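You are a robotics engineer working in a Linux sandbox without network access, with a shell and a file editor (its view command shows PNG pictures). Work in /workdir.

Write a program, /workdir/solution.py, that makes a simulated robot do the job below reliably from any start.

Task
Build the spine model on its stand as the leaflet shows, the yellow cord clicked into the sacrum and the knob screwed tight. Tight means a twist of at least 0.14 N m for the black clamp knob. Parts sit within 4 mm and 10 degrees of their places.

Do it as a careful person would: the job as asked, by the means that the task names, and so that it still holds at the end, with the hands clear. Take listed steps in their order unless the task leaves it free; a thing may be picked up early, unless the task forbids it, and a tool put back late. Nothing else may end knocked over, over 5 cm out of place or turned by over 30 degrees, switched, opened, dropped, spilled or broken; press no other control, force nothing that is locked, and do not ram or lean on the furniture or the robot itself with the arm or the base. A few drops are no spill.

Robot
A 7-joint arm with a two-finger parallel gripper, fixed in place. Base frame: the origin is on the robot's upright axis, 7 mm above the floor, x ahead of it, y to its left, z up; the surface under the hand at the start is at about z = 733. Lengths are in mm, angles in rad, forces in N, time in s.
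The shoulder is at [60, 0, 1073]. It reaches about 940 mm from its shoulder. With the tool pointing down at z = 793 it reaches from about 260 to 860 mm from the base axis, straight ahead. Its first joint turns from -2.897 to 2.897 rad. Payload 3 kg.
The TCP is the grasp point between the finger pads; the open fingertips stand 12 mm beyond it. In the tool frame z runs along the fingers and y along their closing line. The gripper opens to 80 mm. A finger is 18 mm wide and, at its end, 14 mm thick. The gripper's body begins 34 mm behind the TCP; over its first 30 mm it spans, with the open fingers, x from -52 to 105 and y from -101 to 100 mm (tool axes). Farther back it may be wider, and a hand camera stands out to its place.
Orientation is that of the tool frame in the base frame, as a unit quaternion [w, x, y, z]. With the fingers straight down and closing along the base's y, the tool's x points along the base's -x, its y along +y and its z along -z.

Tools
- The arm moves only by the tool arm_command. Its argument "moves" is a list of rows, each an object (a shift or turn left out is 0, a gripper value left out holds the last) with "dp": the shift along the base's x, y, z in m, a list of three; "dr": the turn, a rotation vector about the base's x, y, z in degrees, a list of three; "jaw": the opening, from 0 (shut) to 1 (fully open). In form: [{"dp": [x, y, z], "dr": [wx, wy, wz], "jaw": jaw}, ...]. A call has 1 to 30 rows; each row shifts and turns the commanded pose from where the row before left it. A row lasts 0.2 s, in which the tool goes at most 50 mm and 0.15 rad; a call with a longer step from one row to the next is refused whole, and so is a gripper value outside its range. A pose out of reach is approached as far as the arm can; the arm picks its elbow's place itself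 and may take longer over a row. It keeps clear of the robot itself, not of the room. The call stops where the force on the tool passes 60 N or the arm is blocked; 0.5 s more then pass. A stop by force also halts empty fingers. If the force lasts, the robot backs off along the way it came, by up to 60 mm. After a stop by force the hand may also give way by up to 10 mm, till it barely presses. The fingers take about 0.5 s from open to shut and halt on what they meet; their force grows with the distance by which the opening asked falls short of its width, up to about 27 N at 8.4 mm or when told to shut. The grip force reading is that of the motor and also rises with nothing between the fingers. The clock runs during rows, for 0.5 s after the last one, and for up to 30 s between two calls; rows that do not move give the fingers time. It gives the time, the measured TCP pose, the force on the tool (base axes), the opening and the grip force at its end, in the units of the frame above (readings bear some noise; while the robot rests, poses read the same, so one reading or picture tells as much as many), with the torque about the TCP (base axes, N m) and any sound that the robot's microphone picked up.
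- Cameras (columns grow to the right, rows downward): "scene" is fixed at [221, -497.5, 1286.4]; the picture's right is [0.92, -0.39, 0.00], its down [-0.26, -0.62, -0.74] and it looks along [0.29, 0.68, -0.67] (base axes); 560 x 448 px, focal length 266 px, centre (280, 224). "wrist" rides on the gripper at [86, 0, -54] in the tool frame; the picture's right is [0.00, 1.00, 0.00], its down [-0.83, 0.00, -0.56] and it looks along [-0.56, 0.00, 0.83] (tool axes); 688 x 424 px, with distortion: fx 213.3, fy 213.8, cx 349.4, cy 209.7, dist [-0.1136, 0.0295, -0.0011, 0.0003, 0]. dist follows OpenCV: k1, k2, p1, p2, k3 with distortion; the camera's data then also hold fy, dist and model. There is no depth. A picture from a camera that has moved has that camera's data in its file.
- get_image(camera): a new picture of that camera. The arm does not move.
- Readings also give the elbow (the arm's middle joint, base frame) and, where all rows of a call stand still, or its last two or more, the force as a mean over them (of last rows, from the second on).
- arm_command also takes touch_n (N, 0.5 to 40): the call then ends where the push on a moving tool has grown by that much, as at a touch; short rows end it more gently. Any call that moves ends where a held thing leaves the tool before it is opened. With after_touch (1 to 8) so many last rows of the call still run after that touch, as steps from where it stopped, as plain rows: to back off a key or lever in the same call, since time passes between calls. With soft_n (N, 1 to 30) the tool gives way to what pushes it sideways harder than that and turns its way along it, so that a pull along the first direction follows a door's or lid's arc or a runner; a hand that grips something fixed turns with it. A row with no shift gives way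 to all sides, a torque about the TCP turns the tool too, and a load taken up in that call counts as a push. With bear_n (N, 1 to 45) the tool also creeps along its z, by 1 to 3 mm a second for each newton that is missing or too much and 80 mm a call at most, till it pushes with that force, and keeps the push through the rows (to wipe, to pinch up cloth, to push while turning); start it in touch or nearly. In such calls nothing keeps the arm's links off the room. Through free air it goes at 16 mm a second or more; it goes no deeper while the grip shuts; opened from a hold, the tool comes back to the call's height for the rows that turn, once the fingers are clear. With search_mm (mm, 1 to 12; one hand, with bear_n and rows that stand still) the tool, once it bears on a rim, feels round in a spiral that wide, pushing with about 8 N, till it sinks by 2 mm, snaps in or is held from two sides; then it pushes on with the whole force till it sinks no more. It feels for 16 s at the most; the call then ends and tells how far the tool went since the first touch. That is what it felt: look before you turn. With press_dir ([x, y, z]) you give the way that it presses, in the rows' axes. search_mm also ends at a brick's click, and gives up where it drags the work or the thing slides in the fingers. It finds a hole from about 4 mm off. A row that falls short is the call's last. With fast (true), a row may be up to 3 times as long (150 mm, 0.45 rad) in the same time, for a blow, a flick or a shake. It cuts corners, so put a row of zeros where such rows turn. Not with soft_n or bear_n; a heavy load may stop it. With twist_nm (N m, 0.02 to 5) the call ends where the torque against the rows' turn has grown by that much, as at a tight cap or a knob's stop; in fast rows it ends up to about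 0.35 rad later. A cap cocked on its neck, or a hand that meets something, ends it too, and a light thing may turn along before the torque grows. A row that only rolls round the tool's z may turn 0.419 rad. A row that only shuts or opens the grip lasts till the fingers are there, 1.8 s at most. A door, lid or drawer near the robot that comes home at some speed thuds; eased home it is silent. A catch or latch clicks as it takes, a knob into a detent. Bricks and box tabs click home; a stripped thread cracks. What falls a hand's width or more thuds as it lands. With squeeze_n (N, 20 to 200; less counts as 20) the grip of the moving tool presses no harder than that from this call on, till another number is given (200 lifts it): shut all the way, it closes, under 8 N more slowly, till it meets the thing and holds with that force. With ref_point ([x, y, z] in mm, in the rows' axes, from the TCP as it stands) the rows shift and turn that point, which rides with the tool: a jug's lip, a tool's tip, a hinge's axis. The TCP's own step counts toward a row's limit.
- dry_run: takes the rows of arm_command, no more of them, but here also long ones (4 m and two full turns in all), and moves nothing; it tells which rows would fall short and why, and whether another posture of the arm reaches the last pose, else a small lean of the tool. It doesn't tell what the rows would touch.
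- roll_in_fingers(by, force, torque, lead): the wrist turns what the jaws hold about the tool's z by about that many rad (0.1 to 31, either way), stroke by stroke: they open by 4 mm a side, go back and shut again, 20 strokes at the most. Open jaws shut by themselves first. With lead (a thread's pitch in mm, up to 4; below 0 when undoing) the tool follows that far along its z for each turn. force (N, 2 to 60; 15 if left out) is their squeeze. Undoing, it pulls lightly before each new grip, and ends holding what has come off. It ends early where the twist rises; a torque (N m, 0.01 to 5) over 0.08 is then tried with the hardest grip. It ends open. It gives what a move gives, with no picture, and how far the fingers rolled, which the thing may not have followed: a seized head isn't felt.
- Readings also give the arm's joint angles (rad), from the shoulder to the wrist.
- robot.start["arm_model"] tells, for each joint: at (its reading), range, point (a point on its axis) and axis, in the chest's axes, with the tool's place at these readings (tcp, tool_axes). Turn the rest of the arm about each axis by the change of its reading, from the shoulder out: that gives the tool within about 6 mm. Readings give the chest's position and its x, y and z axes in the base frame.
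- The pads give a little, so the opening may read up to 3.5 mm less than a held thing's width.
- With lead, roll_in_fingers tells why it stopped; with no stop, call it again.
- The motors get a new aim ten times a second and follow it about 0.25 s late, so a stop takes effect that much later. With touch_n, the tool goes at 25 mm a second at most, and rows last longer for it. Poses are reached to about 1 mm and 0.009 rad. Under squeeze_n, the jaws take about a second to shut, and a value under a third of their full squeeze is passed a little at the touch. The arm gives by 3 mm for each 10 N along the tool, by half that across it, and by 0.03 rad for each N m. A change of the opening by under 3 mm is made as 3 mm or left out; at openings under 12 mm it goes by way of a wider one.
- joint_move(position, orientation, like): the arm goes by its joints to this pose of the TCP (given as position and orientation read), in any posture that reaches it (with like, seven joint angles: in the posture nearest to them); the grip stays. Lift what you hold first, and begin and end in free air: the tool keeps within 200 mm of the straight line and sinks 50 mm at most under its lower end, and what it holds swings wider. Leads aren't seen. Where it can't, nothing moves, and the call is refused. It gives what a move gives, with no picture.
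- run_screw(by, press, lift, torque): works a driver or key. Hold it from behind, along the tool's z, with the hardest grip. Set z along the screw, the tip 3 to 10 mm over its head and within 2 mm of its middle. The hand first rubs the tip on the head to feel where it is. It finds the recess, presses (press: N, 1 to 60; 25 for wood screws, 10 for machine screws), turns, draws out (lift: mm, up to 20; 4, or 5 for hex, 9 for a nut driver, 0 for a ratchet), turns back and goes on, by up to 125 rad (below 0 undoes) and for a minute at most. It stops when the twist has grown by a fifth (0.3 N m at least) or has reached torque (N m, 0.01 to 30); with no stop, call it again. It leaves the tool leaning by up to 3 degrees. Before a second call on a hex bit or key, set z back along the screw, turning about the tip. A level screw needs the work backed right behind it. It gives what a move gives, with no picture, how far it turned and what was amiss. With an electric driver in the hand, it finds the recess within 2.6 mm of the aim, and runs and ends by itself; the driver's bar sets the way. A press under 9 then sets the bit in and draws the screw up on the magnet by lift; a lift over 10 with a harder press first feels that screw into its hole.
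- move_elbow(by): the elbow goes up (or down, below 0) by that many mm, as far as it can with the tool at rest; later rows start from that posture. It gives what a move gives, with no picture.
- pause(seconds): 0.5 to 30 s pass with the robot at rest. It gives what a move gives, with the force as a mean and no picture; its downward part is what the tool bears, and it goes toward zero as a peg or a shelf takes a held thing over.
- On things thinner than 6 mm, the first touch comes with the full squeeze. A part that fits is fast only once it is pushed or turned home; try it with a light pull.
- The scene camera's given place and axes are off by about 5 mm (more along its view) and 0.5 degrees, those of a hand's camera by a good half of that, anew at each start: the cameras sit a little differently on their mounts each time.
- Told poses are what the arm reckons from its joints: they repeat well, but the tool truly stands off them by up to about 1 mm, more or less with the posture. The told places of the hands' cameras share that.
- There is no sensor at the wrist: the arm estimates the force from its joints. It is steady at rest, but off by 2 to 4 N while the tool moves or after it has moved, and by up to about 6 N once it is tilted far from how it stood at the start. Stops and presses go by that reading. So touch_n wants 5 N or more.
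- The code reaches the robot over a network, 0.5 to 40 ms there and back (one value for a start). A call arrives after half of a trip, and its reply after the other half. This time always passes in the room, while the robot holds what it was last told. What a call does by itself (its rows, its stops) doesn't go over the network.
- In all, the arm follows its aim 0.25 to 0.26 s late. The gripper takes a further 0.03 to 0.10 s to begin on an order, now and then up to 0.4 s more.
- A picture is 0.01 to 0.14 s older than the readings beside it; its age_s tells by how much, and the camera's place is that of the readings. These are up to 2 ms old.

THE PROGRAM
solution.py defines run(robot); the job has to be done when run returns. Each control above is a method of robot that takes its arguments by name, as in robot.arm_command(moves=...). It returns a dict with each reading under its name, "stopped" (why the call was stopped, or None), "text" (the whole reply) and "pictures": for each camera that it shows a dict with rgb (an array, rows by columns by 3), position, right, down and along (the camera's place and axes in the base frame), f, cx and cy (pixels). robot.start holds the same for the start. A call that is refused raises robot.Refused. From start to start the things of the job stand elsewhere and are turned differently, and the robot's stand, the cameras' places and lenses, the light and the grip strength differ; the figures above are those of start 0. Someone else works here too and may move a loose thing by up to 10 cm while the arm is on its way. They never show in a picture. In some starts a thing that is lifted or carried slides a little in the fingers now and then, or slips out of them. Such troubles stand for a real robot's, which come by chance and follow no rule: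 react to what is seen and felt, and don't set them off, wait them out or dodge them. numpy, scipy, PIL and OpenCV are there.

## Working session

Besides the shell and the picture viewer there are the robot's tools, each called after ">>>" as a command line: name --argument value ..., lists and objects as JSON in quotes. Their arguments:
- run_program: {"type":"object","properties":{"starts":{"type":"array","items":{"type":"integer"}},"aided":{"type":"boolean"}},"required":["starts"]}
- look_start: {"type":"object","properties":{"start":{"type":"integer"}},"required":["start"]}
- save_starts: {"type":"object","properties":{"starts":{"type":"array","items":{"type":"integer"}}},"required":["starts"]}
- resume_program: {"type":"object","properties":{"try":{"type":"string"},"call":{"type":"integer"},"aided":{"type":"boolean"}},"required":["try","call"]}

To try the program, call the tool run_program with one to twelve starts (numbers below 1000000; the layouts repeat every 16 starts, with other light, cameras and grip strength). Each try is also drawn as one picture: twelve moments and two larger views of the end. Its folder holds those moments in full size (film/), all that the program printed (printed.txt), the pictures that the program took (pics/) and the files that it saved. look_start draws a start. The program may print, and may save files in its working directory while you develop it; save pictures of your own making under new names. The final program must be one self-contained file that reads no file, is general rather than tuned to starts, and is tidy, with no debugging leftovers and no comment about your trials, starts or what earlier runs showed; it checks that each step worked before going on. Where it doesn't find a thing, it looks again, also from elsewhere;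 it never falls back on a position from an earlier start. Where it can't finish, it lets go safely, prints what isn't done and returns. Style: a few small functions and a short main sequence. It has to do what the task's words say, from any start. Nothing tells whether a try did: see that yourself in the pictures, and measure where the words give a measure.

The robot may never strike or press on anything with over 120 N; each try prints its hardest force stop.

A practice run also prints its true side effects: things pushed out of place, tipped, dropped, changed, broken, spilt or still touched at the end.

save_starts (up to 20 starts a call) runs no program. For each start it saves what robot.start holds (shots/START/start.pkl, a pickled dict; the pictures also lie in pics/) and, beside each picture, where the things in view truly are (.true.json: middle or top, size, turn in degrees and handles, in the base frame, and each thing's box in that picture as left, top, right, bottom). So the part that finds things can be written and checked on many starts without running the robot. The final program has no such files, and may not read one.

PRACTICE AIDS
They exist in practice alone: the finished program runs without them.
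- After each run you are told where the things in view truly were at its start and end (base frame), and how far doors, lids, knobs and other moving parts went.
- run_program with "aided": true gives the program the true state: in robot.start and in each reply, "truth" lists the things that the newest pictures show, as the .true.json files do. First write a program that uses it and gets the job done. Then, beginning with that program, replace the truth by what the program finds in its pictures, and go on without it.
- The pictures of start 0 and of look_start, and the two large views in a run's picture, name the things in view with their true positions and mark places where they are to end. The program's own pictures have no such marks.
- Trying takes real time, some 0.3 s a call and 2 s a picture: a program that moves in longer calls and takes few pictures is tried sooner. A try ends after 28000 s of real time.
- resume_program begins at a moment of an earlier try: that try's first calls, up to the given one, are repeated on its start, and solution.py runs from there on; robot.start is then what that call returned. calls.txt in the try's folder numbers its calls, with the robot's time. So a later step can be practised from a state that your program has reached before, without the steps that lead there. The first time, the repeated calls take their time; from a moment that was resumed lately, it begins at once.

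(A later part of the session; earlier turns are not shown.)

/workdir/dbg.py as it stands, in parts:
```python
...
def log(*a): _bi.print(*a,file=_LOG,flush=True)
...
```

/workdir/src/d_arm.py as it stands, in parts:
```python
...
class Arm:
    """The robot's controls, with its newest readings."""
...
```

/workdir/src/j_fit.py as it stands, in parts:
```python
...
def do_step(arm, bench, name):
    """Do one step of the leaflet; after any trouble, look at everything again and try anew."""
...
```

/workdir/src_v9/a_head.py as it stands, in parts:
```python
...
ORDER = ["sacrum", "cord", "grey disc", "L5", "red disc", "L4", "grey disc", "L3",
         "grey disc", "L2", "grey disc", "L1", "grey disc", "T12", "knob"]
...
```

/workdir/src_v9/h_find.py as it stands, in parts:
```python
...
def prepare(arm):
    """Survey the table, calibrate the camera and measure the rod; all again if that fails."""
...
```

```bash
cd /workdir; cat src/e_bench.py
```

```text
# ---------------------------------------------------------------- what is on the table

@dataclass(eq=False)
class Part:
    name: str
    at: np.ndarray
    yaw: float = 0.0
    tilt: float = 0.0  # about its x: -90 or 90 on its side, -180 upside down, any other if it leans

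    @property
    def kind(self):
        return kind_of(self.name)

    @property
    def posture(self):
        return self.kind, "leaning" if self.tilt % 90 else self.tilt

    @property
    def pose(self):
        return pose_of(self.at, turn("z", self.yaw) @ turn("x", self.tilt))


def kind_of(name):
    return "vertebra" if name in VERTEBRAE else name.split()[-1]


# Upright posts (x, y, radius, top) that cover a part, in its own frame.
POSTS = {"disc": [(-8, 0, 17, 0), (8, 0, 17, 0)], "knob": [(0, 0, 15, 0)],
         "vertebra": [(-9, 0, 19, 0), (9, 0, 19, 0), (-32, 31, 10, -3), (32, 31, 10, -3),
                      (-16, 36, 5, 5), (16, 36, 5, 5), (0, 28, 22, -3), (0, 53, 9, -3)],
         "sacrum": [(0, 10, 33, 0), (-35, 9, 18, 0), (35, 9, 18, 0)],
         "cord": [(0, 0, 7, 0), (0, 0, 12, -190), (0, 0, 48, -228)],
         "stand": [(x, y, 26, 0) for x in range(-50, 51, 25) for y in range(-35, 56, 30)]}
# Balls (x, y, z, radius) that cover a part, in its own frame.
BODY = {"disc": [(x, 0, -5, 17) for x in (-8, 8)], "knob": [(0, 0, -9, 16)],
        "vertebra": [(x, y, -12, 22) for x, y in ((-9, 0), (9, 0), (-24, 30), (24, 30), (0, 42))],
        "sacrum": [(x, 10, -25, 33) for x in (-24, 0, 24)],
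        "cord": [(0, 0, -z, 8) for z in range(0, 231, 10)]}
# For a part on its side: its tilt, how high its middle is, and how much longer than it is it may look.
LYING = {"vertebra": (90, 18, 19), "sacrum": (-90, 28, 19), "knob": (-90, 14, 6), "disc": (90, 16, 10)}


def gap_between(posts, others):
    return (np.linalg.norm(posts[:, None, :2] - others[:, :2], axis=-1) - posts[:, 2:3] - others[:, 2]).min()


@dataclass(eq=False)
class Bench:
    """All that is known about the table."""
    colour: np.ndarray
    z: float
    scale: float = 1.0
    outline: np.ndarray = None                  # of the table's open top
    fixed: list = field(default_factory=list)   # posts for the leaflet, the walls and the cord's holder
    loose: list = field(default_factory=list)   # parts that lie about
    built: list = field(default_factory=list)   # names of the parts on the stand
    tried: list = field(default_factory=list)   # the tool's poses where it has gone for a part in vain
    stand: Part = None                          # its frame is at the rod's foot
    tip: np.ndarray = None                      # of the rod
    rod_offset: tuple = (0, 0)                  # from where the plate's outline puts the rod
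    socket_offset: np.ndarray = None            # of the cord's socket, in the stand's frame

    @property
    def socket(self):
        return place(self.stand.pose, self.socket_offset)

    def balanced(self, picture):
        """A picture's red, green and blue, scaled so that the table is grey."""
        return (picture.rgb / np.exp([self.colour[0], 0, self.colour[1]])).transpose(2, 0, 1)

    def height(self, name):
        return HEIGHT[kind_of(name)] * self.scale

    def length(self, name):
        return CORD_LENGTH * self.scale if name == "cord" else self.height(name)

    def stack_top(self):
        return self.stand.at[2] + sum(self.height(name) for name in self.built if name != "cord")

    def seat(self, name):
        """The next part as it is to sit on the stand."""
        if name == "cord":
            return Part(name, self.socket + UP * (CORD_LENGTH - SOCKET_DEPTH) * self.scale)
        return Part(name, np.append(self.tip[:2], self.stack_top() + self.height(name)), self.stand.yaw)

    def inside(self, point):
        """How far a point is within the table's open top."""
        return cv2.pointPolygonTest(self.outline, (float(point[0]), float(point[1])), True)

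    def missing(self):
        """The kinds of which fewer parts are known than are still needed."""
        return Counter(map(kind_of, ORDER[len(self.built):])) - Counter(part.kind for part in self.loose)

    def middle(self, part):
        return place(part.pose, (0, 11 * self.scale * (part.name == "sacrum"), -self.length(part.name) / 2))

    def centred(self, name, middle, yaw, tilt):
        return Part(name, middle - self.middle(Part(name, 0 * UP, yaw, tilt)), yaw, tilt)

    def ground(self, point):
        """The point under the given one on the table, or on the stand's plate."""
        x, y, _ = place(np.linalg.inv(self.stand.pose), point) / self.scale
        return np.append(point[:2], self.stand.at[2] if abs(x) < 75 and abs(y - 10) < 70 else self.z)

    def standing(self, name, point):
        return Part(name, self.ground(point) + UP * self.height(name))

    def posts_of(self, part, shape=None):
        shape = np.array(BODY[part.kind] if part.tilt else shape or POSTS[part.kind]) * self.scale
        if part.tilt:
            return np.insert(place(part.pose, shape[:, :3]) + UP * shape[:, 3:], 2, shape[:, 3], axis=1)
        return np.insert(place(part.pose, shape[:, [0, 1, 3]]), 2, shape[:, 2], axis=1)

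    def model_posts(self):
        stack = (self.stack_top() - self.stand.at[2]) / self.scale
        model = [(0, 0, ROD_RADIUS, ROD_HEIGHT - HEIGHT["stand"])]
        if self.built:
            model += [(x, y, r, HEIGHT["sacrum"]) for x, y, r, _ in POSTS["sacrum"]]
        if "cord" in self.built:
            model.append((0, CORD_OFFSET, CORD_RADIUS, 252))
        if "L5" in self.built:
            model += [(x, y, r, stack + top) for x, y, r, top in POSTS["vertebra"]]
        return self.posts_of(self.stand, model)

    def without_model(self, picture):
        """A copy of a picture that leaves out the rod and what is on it."""
        foot = replace(self, built=self.built[:1])
        return picture.without(foot.model_posts(), self.stand.at[2]).without(self.model_posts(), foot.stack_top())

    def posts(self, without=None):
        return np.vstack([*self.fixed, self.model_posts(),
                          *(self.posts_of(part) for part in [self.stand, *self.loose] if part is not without)])

    def propped(self, part):
        """Whether a part is so close to something else that it may lean on it."""
        return gap_between(self.posts_of(part), self.posts(without=part)) < 0


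def shows(bench, pictures, part, roughly=False):
    """Whether a part's colour, if in the hand's shadow, is seen where it should be; roughly, any but the table's."""
    votes, points = 0, circle(24) * 10 - UP * 0.8 * bench.length(part.name)
    if part.name == "cord":
        points = np.outer(range(10, 180, 5), -UP)
    for picture in pictures:
        mask = colour_mask(picture, bench.colour, COLOUR.get(part.name, "bone"), 0.2 if part.name == "sacrum" else 0.6)
        if roughly:
            mask |= ~colour_mask(picture, bench.colour, "table") | colour_mask(picture, bench.colour, "dark")
        values, seen = picture.sample(mask * 1.0, [place(part.pose, points)])
        votes += (values - 0.45)[seen].sum()
    log('shows', part.name, round(votes, 1))
    return votes >= 0


def top_mask(bench, pictures, grid, name, shade=0.12):
    return grid.merge(pictures, [colour_mask(p, bench.colour, name, shade) for p in pictures]) > 0.5


def map_table(bench, pictures, grid):
    """Find the table's outline, and fence off the leaflet and what lies beyond the far edges."""
    bare = ndimage.binary_opening(top_mask(bench, pictures, grid, "table"), iterations=2)
    top = largest(ndimage.binary_fill_holes(ndimage.binary_closing(bare, iterations=4)))
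    gap = 45 / grid.step
    top |= ndimage.distance_transform_edt(ndimage.distance_transform_edt(~top) < gap) > gap
    contours, _ = cv2.findContours(top.astype(np.uint8), cv2.RETR_EXTERNAL, cv2.CHAIN_APPROX_NONE)
    columns, rows = max(contours, key=len)[:, 0].T
    bench.outline = grid.points[rows, columns, :2].astype(np.float32)
    corners = cv2.boxPoints(cv2.minAreaRect(bench.outline))
    middle, far = corners.mean(0), 2e4
    bench.fixed = leaflet_posts(bench, corners)
    for edge in (corners + np.roll(corners, 1, axis=0)) / 2:
        outward = unit(edge - middle)
        if outward @ edge > 0:
            bench.fixed.append((*(edge + outward * (far + 15)), far, bench.z + far))


def leaflet_posts(bench, corners):
    """The leaflet cuts a notch into the table's outline and leans back from its front edge."""
    notch = np.array([point for point in bench.outline
                      if cv2.pointPolygonTest(corners, point.tolist(), True) > 50])
    if len(notch) < 60:
        raise Trouble("the leaflet is not to be seen")
    best = []
    for yaw in bearing(notch.mean(0)) + np.arange(-50, 51):
        local = notch @ turn("z", yaw)[:2, :2]
        near = np.abs(local[:, 0, None] - local[::5, 0]) < 4
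        edge = local[near[:, near.sum(0).argmax()]]
        if len(edge) > len(best):
            best, axes = edge, turn("z", yaw)[:2, :2]
    front, ends = np.median(best[:, 0]), (best[:, 1].min() + 15, best[:, 1].max() - 15)
    return [(*axes @ (front + 22 + back, side), 25, bench.z + min(1.85 * (back + 15), 270))
            for back in range(0, 141, 20) for side in np.linspace(*ends, 13)]


def spot_parts(bench, pictures, centre, half):
    """Rough places of the discs and bones in a square of the table; a large bone may be of either kind."""
    def spot(name, level, areas, least=12, on_end=False):
        grid = Grid([centre[0], centre[1], bench.z + level], half, 2.0)
        mask = top_mask(bench, pictures, grid, COLOUR.get(name, "bone"), 0.45 if on_end else 0.12)
        if on_end:  # then its coloured tip hides its middle
            mask = ndimage.binary_closing(mask, iterations=6) & ~top_mask(bench, pictures, grid, "table")
        return [bench.standing(name, at) for at, radius, area in blobs(grid, mask, min(least, 9))
                if least < radius / bench.scale < 36 and areas[0] < area / bench.scale ** 2 < areas[1]
                and bench.inside(at) > 8 and apart(at, bench.tip) > 30]

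    bones = ([] if bench.built else spot("sacrum", 38, (2200, 7000))) + spot("vertebra", 24, (700, 4500))
    discs, fallen = [], spot("vertebra", 24, (700, 3500), on_end=True)
    for name in "grey disc", "red disc":
        discs += spot(name, 9, (500, 2600))
        fallen += spot(name, 18, (220, 900), 3)
    return bones + discs + [part for part in fallen
                            if bench.inside(part.at) > 40 and all(apart(part.at, bone.at) > 62 for bone in bones)]


def views_of(pictures, point, margin=25, steepness=0.45):
    """The pictures that show a point and what is round it, the steepest view first."""
    def steep(picture):
        return unit(picture.camera[:3, 3] - point)[2]
    return sorted((p for p in pictures if steep(p) > steepness
                   and p.sample(p.grey, [point + circle(8) * margin])[1].all()), key=steep, reverse=True)


def locate(bench, picture, part, reach=8.0):
    """The exact pose of a part that lies flat near where it is believed to be, or None."""
    scale = bench.scale
    if part.kind == "knob":
        values, share = fit_outline([picture], oval_model("knob"), [*part.at, 0, scale], [0, 1], (6, 3, 1.5))
        log('knob', share)
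        return Part(part.name, values[:3], part.yaw) if share > 0.6 else None
    if part.kind == "sacrum":
        return locate_sacrum(bench, picture, part, reach)
    hole = find_hole(picture, part.at, reach, 3.7 * scale)
    if hole is None:
        return None
    fits = []
    for name in VERTEBRAE if part.kind == "vertebra" else [part.name]:
        start = best_fit([picture], oval_model(name), ([*hole, yaw, scale] for yaw in range(0, 180, 6)))
        fits.append((outline_score([picture], oval_model(name), start), name, start))
    _, name, start = max(fits)
    values, share = fit_outline([picture], oval_model(name), start, [0, 1, 3, 4], (2.0, 1.0))
    if share < 0.45 or abs(values[4] / scale - 1) > 0.12 or apart(values, hole) > 3:
        return None
    found = Part(name, (values[:3] + hole) / 2, values[3])
    return tell_vertebra(bench, picture, found, values[4]) if part.kind == "vertebra" else found


def patch_mean(bench, picture, image, pose, xs, ys, z=0):
    return picture.sample(image, place(pose, np.array([list(product(xs, ys, [z]))]) * bench.scale))[0][0].mean(0)


def tell_vertebra(bench, picture, part, size):
    """Turn a vertebra's frame toward its arch, and name it by its width and its tip's colour."""
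    def mean_over(image, yaw, *patch):
        return patch_mean(bench, picture, image, upright(part.at, yaw), *patch)

    bone = colour_mask(picture, bench.colour, "bone").astype(np.float32)
    yaw = max((part.yaw, part.yaw + 180), key=lambda y: mean_over(bone, y, (-13, 13), range(22, 37), -6))
    tip = (mean_over(picture.colour, yaw, (-1, 0, 1), range(42, 50), -8)
           - mean_over(picture.colour, yaw, (-13, 13), range(-5, 6)))[:2]
    seen = np.append(tip, OVAL[part.name][0] * size / bench.scale + 0.2)
    doubts = 0.12, 0.25, np.linalg.norm(picture.camera[:3, 3] - part.at) / 300
    name = min(VERTEBRAE, key=lambda n: np.linalg.norm((seen - (*VERTEBRAE[n], OVAL[n][0])) / doubts))
    return Part(name, part.at, yaw)


def locate_sacrum(bench, picture, part, reach):
    """The sacrum by its wings and its two holes, of which the cord's socket is the wider."""
    scale = bench.scale
    first = find_hole(picture, part.at, reach + 8, 4.2 * scale)
    if first is None:
        return None
    round_it = (first + circle(72) * CORD_OFFSET * scale)[:, None]
    inner, outer = (picture.sample(picture.grey, round_it + circle(12) * r * scale)[0] for r in (3, 9))
    second = find_hole(picture, round_it[np.argmax(outer.min(1) - inner.max(1)), 0], 3, 4.6 * scale)
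    if second is None:
        return None
    socket, hole = sorted((first, second), key=lambda at: np.divide(*(
        picture.sample(picture.grey, [at + circle(24) * r * scale])[0].mean() for r in (4.6, 9))))
    socket, hole = find_hole(picture, socket, 2, 5.6 * scale), find_hole(picture, hole, 2, 3.7 * scale)
    if socket is None or hole is None or abs(apart(socket, hole) / scale - CORD_OFFSET) > 3.5:
        return None
    found, bare = Part(part.name, hole, bearing(socket - hole) - 90), colour_mask(picture, bench.colour, "table") * 1.0
    wings = [patch_mean(bench, picture, bare, found.pose, (33 * side, 37 * side), (8, 11, 14), -15) for side in (-1, 1)]
    return found if max(wings) < 0.4 else None


def locate_flat_cord(bench, picture, near):
    """The cord where it lies flat, by its silhouette from above, or None; its top is the tapered end."""
    def bluntness(direction):
        depth = (points @ direction).max() - points @ direction
        return (depth < 5).sum() / (depth < 35).sum()

    grid = Grid([*near[:2], bench.z + CORD_RADIUS * bench.scale], 270, 0.7)
    red, _, blue = bench.balanced(picture)
    tint = picture.sample(red - blue, grid.points)[0]
    mask = ndimage.binary_dilation(top_mask(bench, [picture], grid, "yellow"), iterations=3)
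    mask &= tint > 0.6 * ndimage.maximum_filter(tint * mask, 31)
    if mask.sum() < 1000:
        return None
    points = grid.points[largest(mask)]
    axis = np.linalg.eigh(np.cov(points.T))[1][:, 2]
    along = (points - points.mean(0)) @ axis
    log('lying cord', np.ptp(along) - bench.length("cord"), bluntness(axis) / bluntness(-axis))
    if abs(np.ptp(along) - bench.length("cord")) > 8:
        return None
    middle = points.mean(0) + axis * (along.min() + along.max()) / 2
    return bench.centred("cord", middle, bearing(min(axis, -axis, key=bluntness)) - 90, -90)


def locate_lying(bench, picture, part):
    """A part on its side, by its silhouette from above, or None.

    At its top the sacrum is wider, a vertebra narrower, and the knob is ribbed."""
    length, (tilt, height, excess) = bench.length(part.name), LYING[part.kind]
    grid = Grid(bench.ground(part.at) + UP * height * bench.scale, length + 40, 0.7)
    mask = top_mask(bench, [picture], grid, COLOUR.get(part.name, "bone")) & ~top_mask(bench, [picture], grid, "table")
    mask = ndimage.binary_opening(ndimage.binary_closing(mask, iterations=4), iterations=2)
    if not mask.any():
        return None
    mask &= largest(ndimage.distance_transform_edt(~mask) < (30 if part.kind == "vertebra" else 1))
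    points, thickness = grid.points[mask], ndimage.distance_transform_edt(mask)[mask]
    reach = points @ circle(720).T
    narrowest, flattest = np.argmin(np.ptp(reach, axis=0)), np.argmax((reach > reach.max(0) - 2).sum(0))
    yaw = (flattest if part.kind == "vertebra" else narrowest) / 2 + 90
    x, y, _ = (points @ turn("z", yaw)).T
    weights = np.full(len(x), 1 if part.name == "sacrum" else -1)
    if part.name == "knob":
        left, right = picture.sample(picture.grey, [points + turn("z", yaw)[:, 0] * side for side in (-1, 1)])[0]
        weights = np.abs(left - right) * (np.abs(x - x.mean()) < 9) * (np.abs(y - y.mean()) < length / 2 - 1.5)
    end = 20 if part.name == "sacrum" else 7
    log('lying', part.name, np.ptp(y) - length, np.ptp(x), weights[y < y.min() + end].sum(), weights[y > y.max() - end].sum())
    if weights[y < y.min() + end].sum() > weights[y > y.max() - end].sum():
        x, y, yaw = -x, -y, yaw + 180
    if not -8 < np.ptp(y) - length < excess:
        return None
    middle = [np.average(x, weights=thickness ** 8), (y.min() + y.max()) / 2, points[0, 2]]
    if part.kind == "vertebra" and np.diff(np.sort(x[np.abs(y - middle[1]) < 2.5])).max(initial=0) > 8:
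        middle = [(x.min() + x.max()) / 2, middle[1], middle[2] + 25]  # its coloured tip is up: take it by that
    return bench.centred(part.name, turn("z", yaw) @ middle, yaw + 90 + tilt, tilt)


def locate_anyhow(bench, picture, part):
    """A part that leans in some unknown way, by the thickest spot of its colour, with y along it; or None."""
    grid = Grid(bench.ground(part.at) + UP * (5 + bench.height(part.name) / 2), 90, 1.0)
    mask = ndimage.binary_opening(top_mask(bench, [picture], grid, COLOUR.get(part.name, "bone")), iterations=2)
    for middle, radius, _ in blobs(grid, mask):
        fenced_off = bench.inside(middle) < 8 or any(apart(middle, post) < post[2] - 20 for post in bench.fixed)
        if apart(middle, part.at) < 30 and radius < 36 and not fenced_off:
            points = grid.points[mask & (np.linalg.norm(grid.points - middle, axis=-1) < 45)] - middle
            axis = np.linalg.eigh(points.T @ points)[1][:, 2]
            return bench.centred(part.name, middle, bearing(axis * (points @ axis).mean()) - 90, 10)
    return None


def upside_down(bench, picture, part):
    """Whether a vertebra shows no lettering, the sacrum no notches by its socket, or the knob its bore."""
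    def mean_over(xs, ys, image=picture.grey):
        return patch_mean(bench, picture, image, part.pose, xs, ys)

    if part.kind == "vertebra":
        log('letters', mean_over(range(-6, 7), range(-13, -7)) / mean_over((-12, 12), range(-8, 0)))
        return mean_over(range(-6, 7), range(-13, -7)) > 0.92 * mean_over((-12, 12), range(-8, 0))
    if part.kind == "sacrum":
        unlike_face = np.linalg.norm(picture.colour - mean_over((-12, 12), (0, 8), picture.colour), axis=-1)
        log('notch', mean_over((-16, -14, 14, 16), (19, 20, 21), unlike_face))
        return mean_over((-16, -14, 14, 16), (19, 20, 21), unlike_face) < 0.25
    log('bore', mean_over((-1, 1), (-1, 1)) / mean_over((-6, 6), (-6, 6)))
    return part.kind == "knob" and abs(np.log(mean_over((-1, 1), (-1, 1)) / mean_over((-6, 6), (-6, 6)))) > 0.25


def examine(bench, picture, part):
    """The pose of a part, however it lies, in a picture from straight above it; or None."""
    guess, clear = bench.standing(part.name, bench.middle(part)), bench.without_model(picture)
    if part.name == "cord":
        return locate_flat_cord(bench, picture, guess.at)
    found, rough = locate(bench, picture, guess, 12), locate_anyhow(bench, clear, guess)
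    if rough and not found:
        guess = bench.standing(part.name, bench.middle(rough))
        found = locate(bench, picture, guess, 12)
    if found and upside_down(bench, picture, found):
        found = Part(found.name, found.at - UP * bench.height(found.name), found.yaw + 180, -180)
    lying = (not found or abs(part.tilt) == 90) and locate_lying(bench, clear, guess)
    return lying or found or rough


def locate_in(bench, pictures, part, reach=8.0):
    for picture in views_of(pictures, part.at)[:3]:
        found = locate(bench, picture, part, reach)
        if found:
            return found
    return None


def find_stand(bench, pictures, centre, half, free):
    """Fit the plate, the largest island on the table; its label tells which way it faces."""
    grid = Grid([centre[0], centre[1], bench.z + 12], half, 3.0)
    islands = [(radius, at) for at, radius, _ in blobs(grid, ~top_mask(bench, pictures, grid, "table"))
               if 52 < radius < 95 and bench.inside(at) > 50]
    if not islands:
        raise Trouble("the stand is not to be seen")
    middle = np.append(max(islands, key=lambda island: island[0])[1][:2], bench.z + bench.height("stand"))
    views, model = views_of(pictures, middle, 20), plate_model()
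    label = np.array([[(x, y, 0) for x in range(54, 66, 2) for y in range(-25, 46, 3)]])

    def values_at(yaw, scale):
        return np.array([*place(upright(middle, yaw), [0, -10 * scale, 0]), yaw, scale])

    def lettering(values):
        points = place(upright(values[:3], values[3]), label * values[4])
        return sum((np.abs(np.diff(grey)) * seen[:, 1:]).mean()
                   for grey, seen in (view.sample(view.grey, points) for view in views[:3]))

    if not views:
        raise Trouble("the stand is not to be seen")
    scales = (0.92, 0.96, 1.0, 1.04, 1.08) if 4 in free else (bench.scale,)
    values = best_fit(views[:1], model, (values_at(yaw, s) for yaw in range(0, 180, 5) for s in scales))
    values = max((values_at(values[3] + quarter, values[4]) for quarter in (0, 90, 180, 270)), key=lettering)
    values, share = fit_outline(views, model, values, free, (12, 6, 3, 2))
    if share < 0.4:
        raise Trouble("the stand's plate could not be measured")
    return values


def best_on_table(bench, grid, scores, least, name):
    """The named part at the best score on the table, or None."""
    for index in np.argsort(scores, axis=None)[::-1][:(scores > least).sum()]:
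        at = grid.points.reshape(-1, 3)[index]
        if bench.inside(at) > 15:
            return Part(name, np.append(at[:2], bench.z + bench.height(name)))
    return None


def find_knob(bench, pictures, centre, half):
    grid = Grid([centre[0], centre[1], bench.z + 12], half, 2.0)
    dark, bare = (grid.merge(pictures, [colour_mask(p, bench.colour, name) for p in pictures])
                  for name in ("dark", "table"))
    scores = grid.ring_mean(dark, 0, 12) * grid.ring_mean(bare * (1 - dark), 20, 28)
    return best_on_table(bench, grid, scores, 0.55, "knob")


def yellow_points(bench, pictures):
    """Points over the table that nearly all views agree to be yellow."""
    masks = [colour_mask(picture, bench.colour, "yellow") for picture in pictures]
    levels, rows = bench.z + np.arange(0, 260, 2.5), [[[0, 0, 0]] * 104]
    for picture, mask in zip(pictures, masks):
        eye = picture.camera[:3, 3]
        rows += [eye + np.outer(levels - eye[2], ray / ray[2]) for ray in picture.rays(mask) if ray[2] < -0.3]
    points, votes, against = np.array(rows), 0, 0
    for picture, mask in zip(pictures, masks):
        yellow, seen = picture.sample(ndimage.binary_dilation(mask) * 1.0, points)
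        votes = votes + seen * yellow
        against = against + seen * (1 - yellow) * (np.linalg.norm(points - picture.camera[:3, 3], axis=-1) < 700)
    points = points[(votes > 2.5) & (against < votes / 3.5)]
    return points[[bench.inside(point) > -15 for point in points]]


def find_cord(bench, pictures):
    """The cord, upright in its holder or however it has fallen, as the longest yellow line; or None."""
    points, length = yellow_points(bench, pictures), bench.length("cord")

    def near_line(ends):
        return points[np.linalg.norm(np.cross(points - ends[0], unit(ends[1] - ends[0])), axis=1) < 12]

    def cover(ends):
        return len(np.unique(near_line(ends) @ unit(ends[1] - ends[0]) // 20)) * len(near_line(ends))

    if len(points) < 30:
        return None
    line = near_line(max(combinations(points[::len(points) // 24], 2), key=cover))
    for _ in range(3):
        middle, axis = line.mean(0), np.linalg.eigh(np.cov(line.T))[1][:, 2]
        line = near_line((middle, middle + axis))
        line = line[np.abs((line - middle) @ axis) < 0.7 * length]
    ends = np.percentile((line - middle) @ axis, (0.5, 99.5))
    middle, tilt = middle + axis * ends.mean(), -np.degrees(np.arccos(axis[2]))
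    log('line', len(points), len(line), np.ptp(ends), middle, tilt)
    if np.ptp(ends) < 0.45 * length:
        return None
    if abs(axis[2]) > 0.99:
        return Part("cord", np.append(middle[:2], bench.z + bench.height("cord")))
    return bench.centred("cord", middle, bearing(axis) - 90, tilt)
```

```bash
cd /workdir; cat src/g_survey.py src/h_find.py main.py; cat mk.sh; cat x17.py
```

```text
# ---------------------------------------------------------------- looking round

TABLE_MIDDLE, TABLE_HALF = (550, 0), 950  # the square that is searched
RADII = (600, 440, 660, 520)              # of the arcs from which it is seen


def overview(arm, height, radius):
    """Pictures of the whole table from high above, and the table's colour."""
    def shoot(azimuth):
        pose = hand_pose(turn("z", azimuth) @ [radius, 0, 0] + [*arm.chain.shoulder[:2], height], azimuth, 12)
        if not arm.swing(pose, arm.chain.postures(pose, [0])[0]):
            raise Trouble("the arm was stopped while looking round")
        return arm.picture()

    def is_table(picture, azimuth, distance):
        spot = turn("z", azimuth) @ [distance, 0, 0] + [*arm.chain.shoulder[:2], height - 390]
        bare, seen = picture.sample(colour_mask(picture, colour, "table").astype(np.float32),
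                                    Grid(spot, 80, 8).points)
        return (bare * seen).sum() > 0.3 * seen.sum()

    arm.shift(UP * max(height - arm.pose[2, 3], 0))
    pictures = [arm.picture(), shoot(0)]
    colour = np.median(pictures[1].colour[30:250, 170:520].reshape(-1, 3), axis=0)
    for side in (-1, 1):
        pictures.append(shoot(side * 20))
        for azimuth in (side * 40, side * 60):
            if not any(is_table(pictures[-1], azimuth + side * 15, radius + more) for more in (0, 200)):
                break
            pictures.append(shoot(azimuth))
    return pictures, colour


def survey(arm, radius):
    """Find the table, the stand and every part, roughly."""
    pictures, colour = overview(arm, arm.chain.floor + 390, radius)
    bench = Bench(colour, arm.chain.floor)
    map_table(bench, pictures, Grid([*TABLE_MIDDLE, bench.z], 1300, 4.0))
    set_stand(bench, find_stand(bench, pictures, TABLE_MIDDLE, TABLE_HALF, [0, 1, 2, 3, 4]))
    take_stock(arm, bench, pictures, [other for other in RADII if other != radius][:2])
    if "cord" in bench.missing() or bench.missing().total() > 2:
        raise Trouble("could not make out every " + ", ".join(bench.missing()))
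    return bench, pictures


def list_parts(bench, pictures):
    """Note all loose parts that can be made out in the pictures; returns the doubtful ones."""
    pictures = [bench.without_model(picture) for picture in pictures]
    cord = "cord" not in bench.built and find_cord(bench, pictures)
    bench.loose = [cord] if cord else [part for part in bench.loose if part.name == "cord"]
    if bench.loose:
        pictures = [picture.without(bench.posts_of(bench.loose[0])[:1], bench.z + 20) for picture in pictures]
    spotted = spot_parts(bench, pictures, TABLE_MIDDLE, TABLE_HALF)
    spotted += filter(None, [find_knob(bench, pictures, TABLE_MIDDLE, TABLE_HALF)])
    doubtful = []
    for part in spotted:
        if all(apart(part.at, other.at) > 22 or other.name == "cord" for other in bench.loose):
            found = locate_in(bench, pictures, part)
            (bench.loose if found else doubtful).append(found or part)
    log('parts', [p.name[:4] for p in bench.loose], doubtful)
    return doubtful


def take_stock(arm, bench, pictures, radii):
    """Note the loose parts, and add pictures from further arcs as long as some are missing."""
    doubtful = list_parts(bench, pictures)
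    for radius in radii:
        if bench.missing():
            pictures += overview(arm, bench.z + 390, radius)[0]
            doubtful = list_parts(bench, pictures)
    needed = [part for part in doubtful if part.kind in bench.missing()]
    bench.loose = needed + [part for part in bench.loose
                            if part.name == "cord" or all(apart(part.at, other.at) > 22 for other in needed)]


def set_stand(bench, values):
    bench.stand, bench.scale = Part("stand", values[:3], values[3]), values[4]
    bench.z = values[2] - bench.height("stand")
    bench.tip = np.append(values[:2], bench.z + ROD_HEIGHT * bench.scale)
    for part in bench.loose:
        if not part.tilt:
            part.at = bench.standing(part.name, part.at).at


def calibrate(arm, bench, pictures):
    """Look at a disc from all sides, then find the camera's true place from the holes seen."""
    discs = [part for part in bench.loose if part.kind == "disc"]
    tall = [bench.stand] + [part for part in bench.loose if part.name == "cord"]
    disc = max(discs, key=lambda d: min(240, *(apart(d.at, t.at) for t in tall))
               - 0.5 * abs(apart(d.at, arm.chain.shoulder) - 480))
    azimuth = bearing(disc.at - arm.chain.shoulder)
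    for yaw, lean in ((-95, 0), (-5, 0), (0, 30), (90, 0), (170, 0)):
        pictures.append(look_from(arm, bench, (
            hand_pose(disc.at + UP * height, azimuth + yaw + aside, lean)
            for height in (45, 80) for aside in (0, 20, -20))))
    pictures[:] = filter(None, pictures)
    for reach in (8.0, 2.5):
        adjust_mount(arm.mount, bench, pictures, reach)
    close = [p for p in pictures if np.linalg.norm(p.camera[:3, 3] - disc.at) < 220]
    holes = [find_hole(picture, disc.at, 2, 3.7 * bench.scale) for picture in close]
    log('disc', disc, bench.z, [h if h is None else h - disc.at for h in holes])
    if sum(hole is not None for hole in holes) < max(len(close) - 1, 3):
        raise Trouble("the disc that was looked at has been moved")
    set_stand(bench, find_stand(bench, pictures, bench.stand.at, 200, [0, 1, 3, 4]))


def adjust_mount(mount, bench, pictures, reach):
    """Fit the mount's error and the holes' places so that all sightings agree."""
    parts = [part for part in bench.loose if part.kind in ("disc", "vertebra", "sacrum")]
    sightings = []
    for picture in pictures:
        holes = [(index, find_hole(picture, part.at, reach, 3.7 * bench.scale))
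                 for index, part in enumerate(parts) if views_of([picture], part.at, 10, 0.6)]
        holes = [(index, hole) for index, hole in holes if hole is not None]
        if holes:
            indices, points = map(np.array, zip(*holes))
            doubt = np.hypot(0.2, 60 / np.linalg.norm(points - picture.camera[:3, 3], axis=1))
            sightings.append((picture, indices, picture.project(points), doubt[:, None]))
    before = np.array([part.at for part in parts])
    doubts = np.ravel([(15, 15, bench.height(part.name) / 20) for part in parts])

    def misses(numbers):
        mount[:] = pose_of(numbers[:3], Rotation.from_rotvec(numbers[3:6] / 500).as_matrix())
        points = before + numbers[6:].reshape(-1, 3)
        return np.concatenate([((picture.project(points[indices]) - pixels) / doubt).ravel()
                               for picture, indices, pixels, doubt in sightings]
                              + [numbers[:6] / 3, numbers[6:] / doubts])

    result = least_squares(misses, np.zeros(6 + before.size), loss="soft_l1", max_nfev=30)
    if np.median(np.abs(misses(result.x))) > 2:
        raise Trouble("the pictures do not agree with each other")
    for part, at in zip(parts, before + result.x[6:].reshape(-1, 3)):
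        part.at = at


def feel_height(arm, bench, point):
    """The true height of a surface that is believed to be at a point, by the shut fingertips."""
    arm.jaws(0)
    azimuth = bearing(point - arm.chain.shoulder)
    pose = go_to(arm, bench, (hand_pose(point + UP * 40, azimuth + yaw) for yaw in (0, 45, -45, 90, -90, 135)))
    if pose is None or arm.line(shifted(pose, UP * -52), 1.8, touch_n=7):
        raise Trouble("nothing was felt where the pictures showed it")
    height = arm.pose[2, 3] - 12
    arm.line(pose)
    arm.jaws(80)
    log('felt', point, height)
    return height


def measure_rod(arm, bench):
    """Feel the rod's height, which gives the kit's scale, and see where exactly it stands."""
    felt_at = bench.tip
    scale = (feel_height(arm, bench, felt_at) - bench.z) / ROD_HEIGHT
    set_stand(bench, np.array([*felt_at[:2], bench.z + HEIGHT["stand"] * scale, bench.stand.yaw, scale]))
    pictures = look_round(arm, bench, bench.tip, 4)
    set_stand(bench, rod_seen(bench, pictures, find_stand(bench, pictures, bench.stand.at, 240, [0, 1, 3])))
    if apart(felt_at, bench.tip) > 15:
        raise Trouble("the stand has been moved")


def plate_seen(bench, pictures, turned=0.0):
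    """The stand's place, yaw and scale by its plate, and the share of the plate's edge that was found."""
    values, share = fit_outline(pictures, plate_model(), [*bench.stand.at, bench.stand.yaw + turned, bench.scale],
                                [0, 1, 3], (12, 6, 3, 2))
    log('stand', values[:2] - bench.tip[:2], round(values[3] - bench.stand.yaw, 1), round(share, 2))
    return values, share


def rod_seen(bench, pictures, plate):
    """The same values with the exact place of the rod, as measured while enough of it is bare."""
    bare = min(bench.tip[2] - bench.stack_top() - bench.height("vertebra") - 1, 60)
    if bare > 35:
        model = pole_model(ROD_RADIUS * bench.scale, np.linspace(3, bare, 30))
        tips = Grid([*plate[:2], bench.tip[2]], 2.4, 0.8).points.reshape(-1, 3)
        rod, share = fit_outline(pictures, model, best_fit(pictures, model, ([*tip, 0, 0] for tip in tips)),
                                 [0, 1], (1.5, 1.0, 0.8))
        log('rod', rod[:2] - plate[:2], rod[:2] - bench.tip[:2], round(share, 2))
        if share > 0.3:
            bench.rod_offset = rod[:2] - plate[:2]
    return np.append(plate[:2] + bench.rod_offset, plate[2:])


def check_stand(arm, bench):
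    """Look at the light stand from all sides and note where it is now; returns the pictures."""
    for _ in range(3):
        before, pictures = bench.tip, look_round(arm, bench, bench.tip, 4)
        plate, share = plate_seen(bench, pictures)
        if share < 0.4:
            plate = find_stand(bench, pictures, bench.stand.at, 240, [0, 1, 3])
        set_stand(bench, rod_seen(bench, pictures, plate))
        if apart(before, bench.tip) < 10:
            return pictures
    raise Trouble("the stand does not keep its place")


def prepare(arm):
    """Survey the table, calibrate the camera and measure the rod; all again if that fails."""
    for radius in (600, 560, 640, 520, 600):
        bench, arm.mount = None, np.eye(4)
        try:
            bench, pictures = survey(arm, radius)
            spot = free_spots(arm, bench, bench.posts(), bench.stand.at)[0]
            level = feel_height(arm, bench, spot) + bench.height("stand")
            set_stand(bench, np.array([*bench.stand.at[:2], level, bench.stand.yaw, bench.scale]))
            calibrate(arm, bench, pictures)
            measure_rod(arm, bench)
            draw_stand_in(arm, bench)
            return bench
        except Trouble as trouble:
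            print(f"Looking again: {trouble}.")
            if bench:
                rise(arm, bench)
    raise Trouble("the kit could not be made out")


def measure_cord(arm, bench, guess):
    """The upright cord whose top is near the guess, or None."""
    pictures = look_round(arm, bench, guess, 3)
    values, share = fit_pole(pictures, guess, CORD_RADIUS * bench.scale, np.geomspace(16, 170, 30), [0, 1, 3, 4])
    log('cord', guess, values[:3], values[3:] * 230, share)
    cord = Part("cord", values[:3])
    return cord if share > 0.5 and shows(bench, pictures, cord) else None


def look_at(arm, bench, part, again=True):
    """Look closely at a part, twice if it is on its side, and note its exact pose; tells whether it is there."""
    if part.posture == ("cord", 0):
        found = measure_cord(arm, bench, part.at)
    elif part.posture == ("cord", "leaning") and bench.propped(part):
        found = part  # it will be laid flat and measured then
    else:
        large = part.name == "cord" or part.posture == ("vertebra", 90)
        face = bench.ground(bench.middle(part)) + UP * (110 if large else bench.height(part.name))
        picture = look_from(arm, bench, over(arm, face, (130, 200, 300, 400)))
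        found = picture and examine(bench, picture, part)
    log('look_at', part, found)
    if not found:
        return False
    part.name, part.at, part.yaw, part.tilt = found.name, found.at, found.yaw, found.tilt
    bench.loose = [other for other in bench.loose if other is part or other.kind != part.kind
                   or apart(bench.middle(other), bench.middle(part)) > 26]  # else it was noted twice
    return look_at(arm, bench, part, False) if again and abs(part.tilt) == 90 else True


def search(arm, bench, radii=RADII):
    """Look over the whole table again, and note where the loose things are now."""
    rise(arm, bench)
    take_stock(arm, bench, overview(arm, bench.z + 390, radii[0])[0], radii[1:3])


def find(arm, bench, name):
    """The farthest loose part of that name, or a fallen one that may be it, freshly measured."""
    for attempt in range(len(RADII)):
        if attempt:
            search(arm, bench, np.roll(RADII, attempt - 1))
        alike = [part for part in bench.loose if part.name == name or part.kind == kind_of(name) == "vertebra"]
        for part in sorted(alike, key=lambda p: (p.name != name, p.name in VERTEBRAE, -np.hypot(*p.at[:2]))):
            there = look_at(arm, bench, part)
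            if there and (part.name == name or part.tilt):
                return part
            if not there and not attempt:
                break
    raise Trouble(f"the {name} was not found")


def run(robot):
    arm, done = Arm(robot), []
    try:
        bench = prepare(arm)
        done = bench.built
        for name in ORDER:
            do_step(arm, bench, name)
            done.append(name)
        rise(arm, bench)
        print("The spine model is built.")
    except (Trouble, robot.Refused) as trouble:
        print(f"Stopped: {trouble}. Not done: {', '.join(ORDER[len(done):]) or 'raising the hand'}.")
#!/bin/bash
# mk.sh ["settings" experiment.py]
cd /workdir; (cat src/*.py main.py dbg.py; echo "import os; $1"; [ -n "$2" ] && cat $2; cat x12.py) > solution.py; python3 -c "import ast;ast.parse(open('solution.py').read())"
def run(robot):
    arm,bench=restore(robot,RUNDIR,CALL)
    for name in ORDER[len(bench.built):][:STEPS]:
        do_step(arm,bench,name); bench.built.append(name); log('DONE',name,arm.reply['time'])
_fails=[0]
def print(*a):
    log('PRINT',*a); _bi.print(*a); _fails[0]+=a[0].startswith('Trying')
    if _fails[0]>3 and a[0].startswith('Trying'): raise RuntimeError('too many')
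```

View /workdir/runs/056_start5007/film.png

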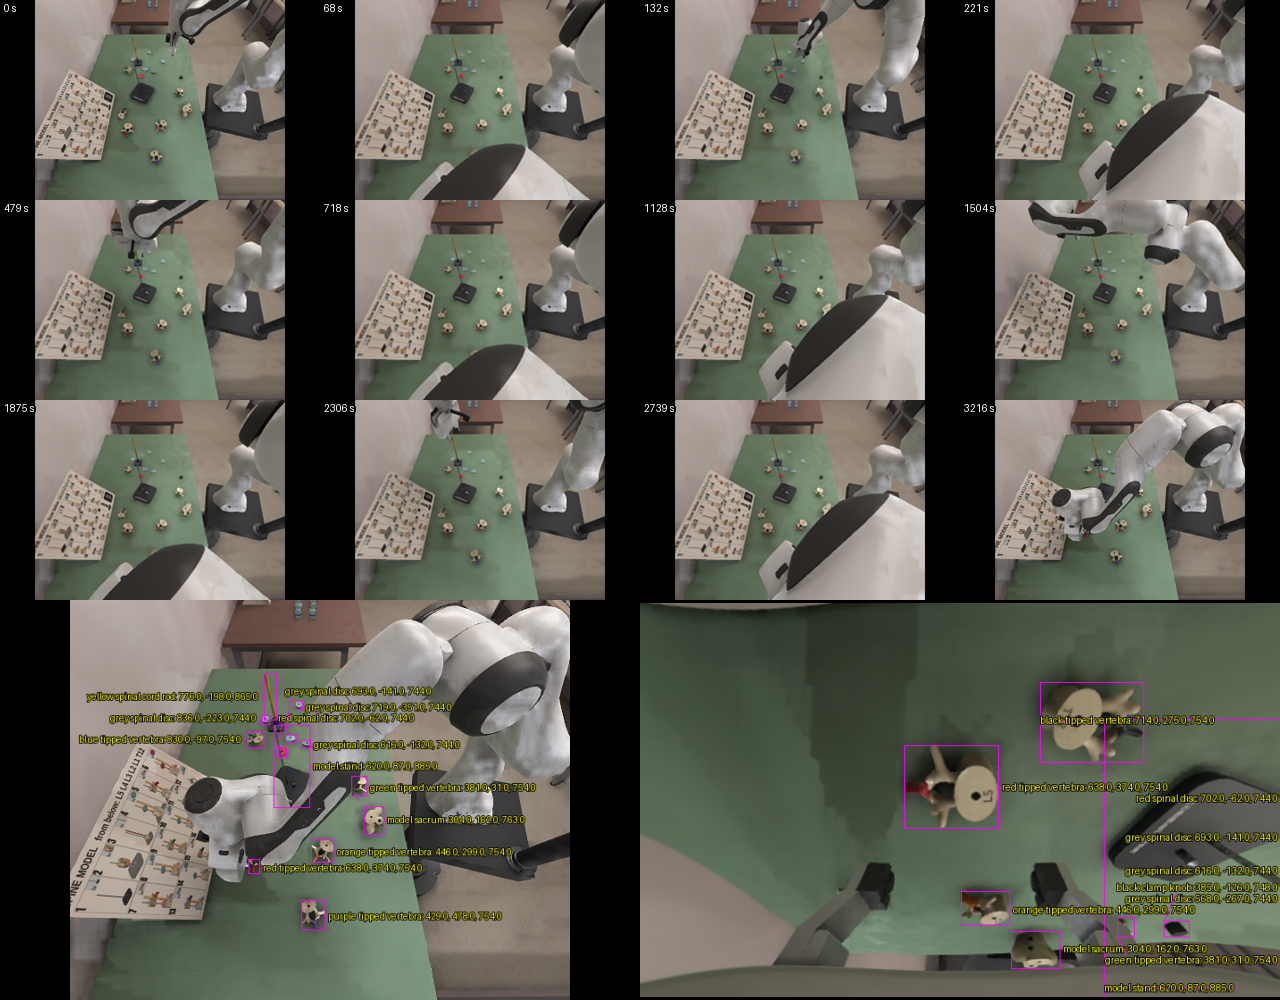

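```bash
cd /workdir; cat dbg.py x12.py base.py tq.py | head -150; cat src/j_fit.py | tail -60
```

```text
import pickle as _pk, time as _tm
np.set_printoptions(precision=2,suppress=True,linewidth=220)
_CALLS=[-1]; _PICS=[]; _LOG=open('log.txt','w'); _T0=_tm.time(); _TRUTH={}
import builtins as _bi
def log(*a): _bi.print(*a,file=_LOG,flush=True)
def _picture(self):
    _CALLS[0]+=1
    o=self.robot.get_image(camera="wrist"); data=o["pictures"]["wrist"]; _TRUTH['t']=o.get('truth')
    _PICS.append(dict(data={k:v for k,v in data.items() if k!='rgb'},tool=self.pose,opening=self.opening,mount=self.mount.copy(),truth=o.get('truth')))
    _pk.dump(_PICS,open('pics.pkl','wb')); log('   pic',len(_PICS)-1)
    p=Picture(data,self.pose,self.opening,self.mount); p.n=len(_PICS)-1
    return p
Arm.picture=_picture
_note=Arm.note
def _n(self,r):
    _CALLS[0]+=1
    _note(self,r)
    if r['time']>2500: raise RuntimeError('too long')
    extra={k:(v if not isinstance(v,str) else v[:70]) for k,v in r.items() if k not in('time','position','force','moment','gripper_width','finger_force','stopped','text','pictures','truth','orientation','joint angles','elbow','chest position','chest axes','arm_model','mean force') and not k.startswith('joints')}
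    log("   >",_CALLS[0],r["time"],'(%d)'%(_tm.time()-_T0),r['position'],'F',r['force'],'Mz',r['moment'][2],'w',r['gripper_width'],'q',self.joints,extra or '')
    return r
Arm.note=_n
def save(arm,bench):
    log('STEP',len(bench.built),'call',_CALLS[0])
    d={k:v for k,v in bench.__dict__.items()}; d['loose']=[p.__dict__ for p in bench.loose]; d['stand']=[bench.stand.__dict__]
    _pk.dump(d,open('bench.pkl','wb')); _pk.dump((d,arm.mount),open('state%d.pkl'%_CALLS[0],'wb'))
def restore(robot,run,call):
    arm=Arm(robot); d,m=_pk.load(open(f'/workdir/runs/{run}/state{call}.pkl','rb')); arm.mount[:]=m; _CALLS[0]=call
    d['loose']=[Part(**p) for p in d['loose']]; d['stand']=Part(**d['stand'][0]); return arm,Bench(**d)
def knob_truth():
    return [(t['name'][:5],[int(c) for c in t['centre']],int(t['yaw']),t['tilt']) for t in _TRUTH['t'] or [] if 'knob' in t['name'] or 'stand' in t['name']]
import traceback as _tb
_run=run
def run(robot):
    try: _run(robot)
    except Exception:
        log('CRASH',_tb.format_exc()); print('CRASH',_tb.format_exc()[-200:])
    Arm(robot).picture()
import glob,sys,time,pickle,json
exec(''.join(open(f).read() for f in sorted(glob.glob('src/*.py'))))
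from mont import mont
np.set_printoptions(precision=2,suppress=True,linewidth=220)
def START(n): return pickle.load(open(f'shots/{n}/start.pkl','rb'))
def RUN(r):
    d=f'runs/{r}'; meta=pickle.load(open(d+'/pics.pkl','rb')); fs=sorted(glob.glob(d+'/pics/*wrist.png'),key=lambda f:int(f.split('/')[-1].split('_')[0]))[-len(meta):]
    mount=meta[-1]['mount'].copy(); pics=[]
    for k,(m,f) in enumerate(zip(meta,fs)):
        data=dict(m['data']); data['rgb']=cv2.imread(f)[:,:,::-1]
        p=Picture(data,m['tool'],m['opening'],mount); p.n=k; p.truth=m['truth']; p.file=f; pics.append(p)
    return pics
def BENCH(r):
    d=pickle.load(open(f'runs/{r}/bench.pkl','rb')); d['loose']=[Part(**p) for p in d['loose']]; d['stand']=Part(**d['stand'][0]); d['loose']=[p for p in d['loose'] if p.name!='holder']; d.pop('socket',0); d['socket_offset']=np.array([0,28,50])*d['scale']; return Bench(**d)
def bgr(p): return np.ascontiguousarray(np.asarray(p.data['rgb'])[:,:,::-1])
def log(*a): print(*a)
class Lazy:
    "pictures of a run, loaded when asked for"
    def __init__(s,r):
        d=f'runs/{r}'; s.meta=pickle.load(open(d+'/pics.pkl','rb')); s.fs=sorted(glob.glob(d+'/pics/*wrist.png'),key=lambda f:int(f.split('/')[-1].split('_')[0]))[-len(s.meta):]; s.mount=s.meta[-2]['mount'].copy()
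    def __len__(s): return len(s.meta)
    def __getitem__(s,k):
        if isinstance(k,slice): return [s[i] for i in range(len(s))[k]]
        m=s.meta[k]; data=dict(m['data']); data['rgb']=cv2.imread(s.fs[k])[:,:,::-1]
        p=Picture(data,m['tool'],m['opening'],s.mount); p.n=k; p.truth=m['truth']; p.file=s.fs[k]; return p
RUN=Lazy
from tf import *
def lines(r,pat,back=1):
    "pictures taken just before log lines that match"
    out=[];last=[]
    for l in open(f'runs/{r}/log.txt'):
        if l.startswith('   pic'): last.append(int(l.split()[1]))
        elif re.search(pat,l): out.append((last[-back:],l.strip()[:200]))
    return out
def tr(p,name): return [(t['centre'],t['yaw'],t['tilt']) for t in p.truth or [] if name in t['name']]
def STATE(r,call):
    d,m=pickle.load(open(f'runs/{r}/state{call}.pkl','rb')); d['loose']=[Part(**p) for p in d['loose']]; d['stand']=Part(**d['stand'][0]); d.pop('socket',0); return Bench(**d)
def best_view(P,at,k0,k1):
    def sc(k):
        m=P.meta[k]; c=np.array(m['data']['position']); v=np.array(at)-c; d=np.linalg.norm(v); v=v/d
        return (v@np.array(m['data']['along'])>0.75)*(v@np.array(m['data']['down'])<0.3)*(-v[2])**3/d
    return max(range(k0,min(k1,len(P))),key=sc)
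class FakeRobot:
    def __init__(s,n): s.start=START(n%16)
def ARM(n): return Arm(FakeRobot(n))
def short(p): return (p.name,[int(v) for v in p.at],round(float(p.yaw)),round(float(p.tilt)))
        with reaching_down(arm, bench, way_down(arm, bench, grasps, 60), 60):
            arm.jaws(0)
            push_home(arm)


def can_guide(arm, bench, shift):
    """Whether, with the stand shifted, the hand can guide the lowest bones nearly home."""
    shift = shift + 6 * unit((bench.tip - arm.chain.shoulder) * [1, 1, 0])

    def reaches(name, built):
        then = replace(bench, built=built, loose=[part for part in bench.loose if part.name not in built],
                       stand=replace(bench.stand, at=bench.stand.at + shift), tip=bench.tip + shift)
        point, yaws, *_ = GRIPS[kind_of(name)][0]
        return any(way_to(arm.chain, then, path, then.posts(), 70)
                   for lean, yaw in product(FITTING_LEANS[kind_of(name)], yaws)
                   for path in paths_to_seat(then, name, grip_at(np.multiply(point, bench.scale), yaw, lean))[3:4])

    return reaches("sacrum", []) and reaches("L5", ORDER[:3])


def draw_stand_in(arm, bench):
    """Slide a stand that is too far off a little nearer, by the foot of its rod."""
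    def is_free(shift):
        return all(apart(part.at, place(bench.stand.pose, (x, y, 0)) + shift) > radius + 34
                   for part in bench.loose for x, y, radius, _ in POSTS["stand"])

    inward = bearing(arm.chain.shoulder - bench.tip)
    shifts = [turn("z", inward + aside) @ [by, 0, 0] for by in (20, 35, 47, 65) for aside in (0, 20, -20)]
    shift = next((shift for shift in [0 * UP, *filter(is_free, shifts)] if can_guide(arm, bench, shift)), 0 * UP)
    grasps = [grip_at(bench.stand.at + UP * 60, inward + yaw, GUIDE_LEAN) for yaw in (120, -120, 90, -90, 180)]
    log('DRAW', shift)
    way = shift.any() and way_down(arm, bench, grasps, 40)
    if way:
        with reaching_down(arm, bench, way, 40):
            arm.jaws(0)
            arm.shift(shift, 3)
        bench.stand.at, bench.tip = bench.stand.at + shift, bench.tip + shift
        check_stand(arm, bench)


def do_step(arm, bench, name):
    """Do one step of the leaflet; after any trouble, look at everything again and try anew."""
    bench.tried = []
    for attempt in range(10):
        save(arm, bench)
        try:
            if attempt and inspect(arm, bench, name):
                return fasten(arm, bench, name)
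            if attempt:
                search(arm, bench)
            fit(arm, bench, name)
            if not inspect(arm, bench, name):
                raise Trouble(f"the {name} is not seen in its place")
            return
        except (Trouble, arm.robot.Refused) as trouble:
            print(f"Trying again: {trouble}.")
            log('TROUBLE', trouble)
    raise Trouble(f"the {name} could not be fitted")
```

```bash
cd /workdir; cat > x19.py <<'E'
def run(robot):
    arm=Arm(robot); bench=prepare(arm)
    for name in ORDER[:STEPS]:
        do_step(arm,bench,name); bench.built.append(name); log('DONE',name,arm.reply['time'])
_fails=[0]
def print(*a):
    log('PRINT',*a); _bi.print(*a); _fails[0]+=a[0].startswith('Trying')
    if _fails[0]>=FAILS and a[0].startswith('Trying'): raise RuntimeError('too many')
E
./mk.sh "STEPS=1; FAILS=1" x19.py
```

```text
(no output)
```

>>> run_program --starts '[5007]' --aided true

```text
start 5007: the program ran to its end; ended at 405 s after 205 calls; force stops 0; side effects: none; picture: runs/057_start5007/film.png
truly, at the start (base frame, mm): model stand middle [640.0, 90.0, 885.0], turned 79.0 degrees; model sacrum middle [304.0, 162.0, 763.0], turned 77.0 degrees; grey spinal disc middle [719.0, -351.0, 744.0], turned 116.0 degrees; red tipped vertebra middle [638.0, 374.0, 754.0], turned 11.0 degrees; red spinal disc middle [702.0, -62.0, 744.0], turned -66.0 degrees; orange tipped vertebra middle [446.0, 299.0, 754.0], turned -27.0 degrees; grey spinal disc middle [568.0, -267.0, 744.0], turned -43.0 degrees; green tipped vertebra middle [381.0, 31.0, 754.0], turned -16.0 degrees; grey spinal disc middle [616.0, -132.0, 744.0], turned -173.0 degrees; blue tipped vertebra middle [830.0, -97.0,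 754.0], turned -115.0 degrees; grey spinal disc middle [693.0, -141.0, 744.0], turned -4.0 degrees; purple tipped vertebra middle [429.0, 478.0, 754.0], turned 38.0 degrees; grey spinal disc middle [836.0, -223.0, 744.0], turned 112.0 degrees; black tipped vertebra middle [714.0, 275.0, 754.0], turned -179.0 degrees; yellow spinal cord rod middle [776.0, -198.0, 865.0], turned 15.0 degrees; black clamp knob middle [385.0, -126.0, 748.0], turned -173.0 degrees
truly, at the end (base frame, mm): model stand middle [623.0, 87.0, 885.0], turned 80.0 degrees; model sacrum middle [620.0, 88.0, 779.0], turned 80.0 degrees; grey spinal disc middle [719.0, -351.0, 744.0], turned 116.0 degrees; red tipped vertebra middle [638.0, 374.0, 754.0], turned 11.0 degrees; red spinal disc middle [702.0, -62.0, 744.0], turned -66.0 degrees; orange tipped vertebra middle [446.0, 299.0, 754.0], turned -27.0 degrees; grey spinal disc middle [511.0, -188.0, 744.0], turned -47.0 degrees; green tipped vertebra middle [381.0, 31.0, 754.0], turned -16.0 degrees; grey spinal disc middle [616.0, -132.0, 744.0], turned -173.0 degrees; blue tipped vertebra middle [830.0, -97.0, 754.0], turned -115.0 degrees; grey spinal disc middle [693.0, -141.0, 744.0], turned -4.0 degrees; purple tipped vertebra middle [429.0, 478.0, 754.0], turned 38.0 degrees; grey spinal disc middle [836.0, -223.0, 744.0], turned 112.0 degrees; black tipped vertebra middle [714.0, 275.0, 754.0], turned -179.0 degrees; yellow spinal cord rod middle [776.0, -198.0, 865.0], turned 15.0 degrees; black clamp knob middle [385.0, -126.0, 748.0], turned -173.0 degrees
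Looking again: the disc that was looked at has been moved.
```

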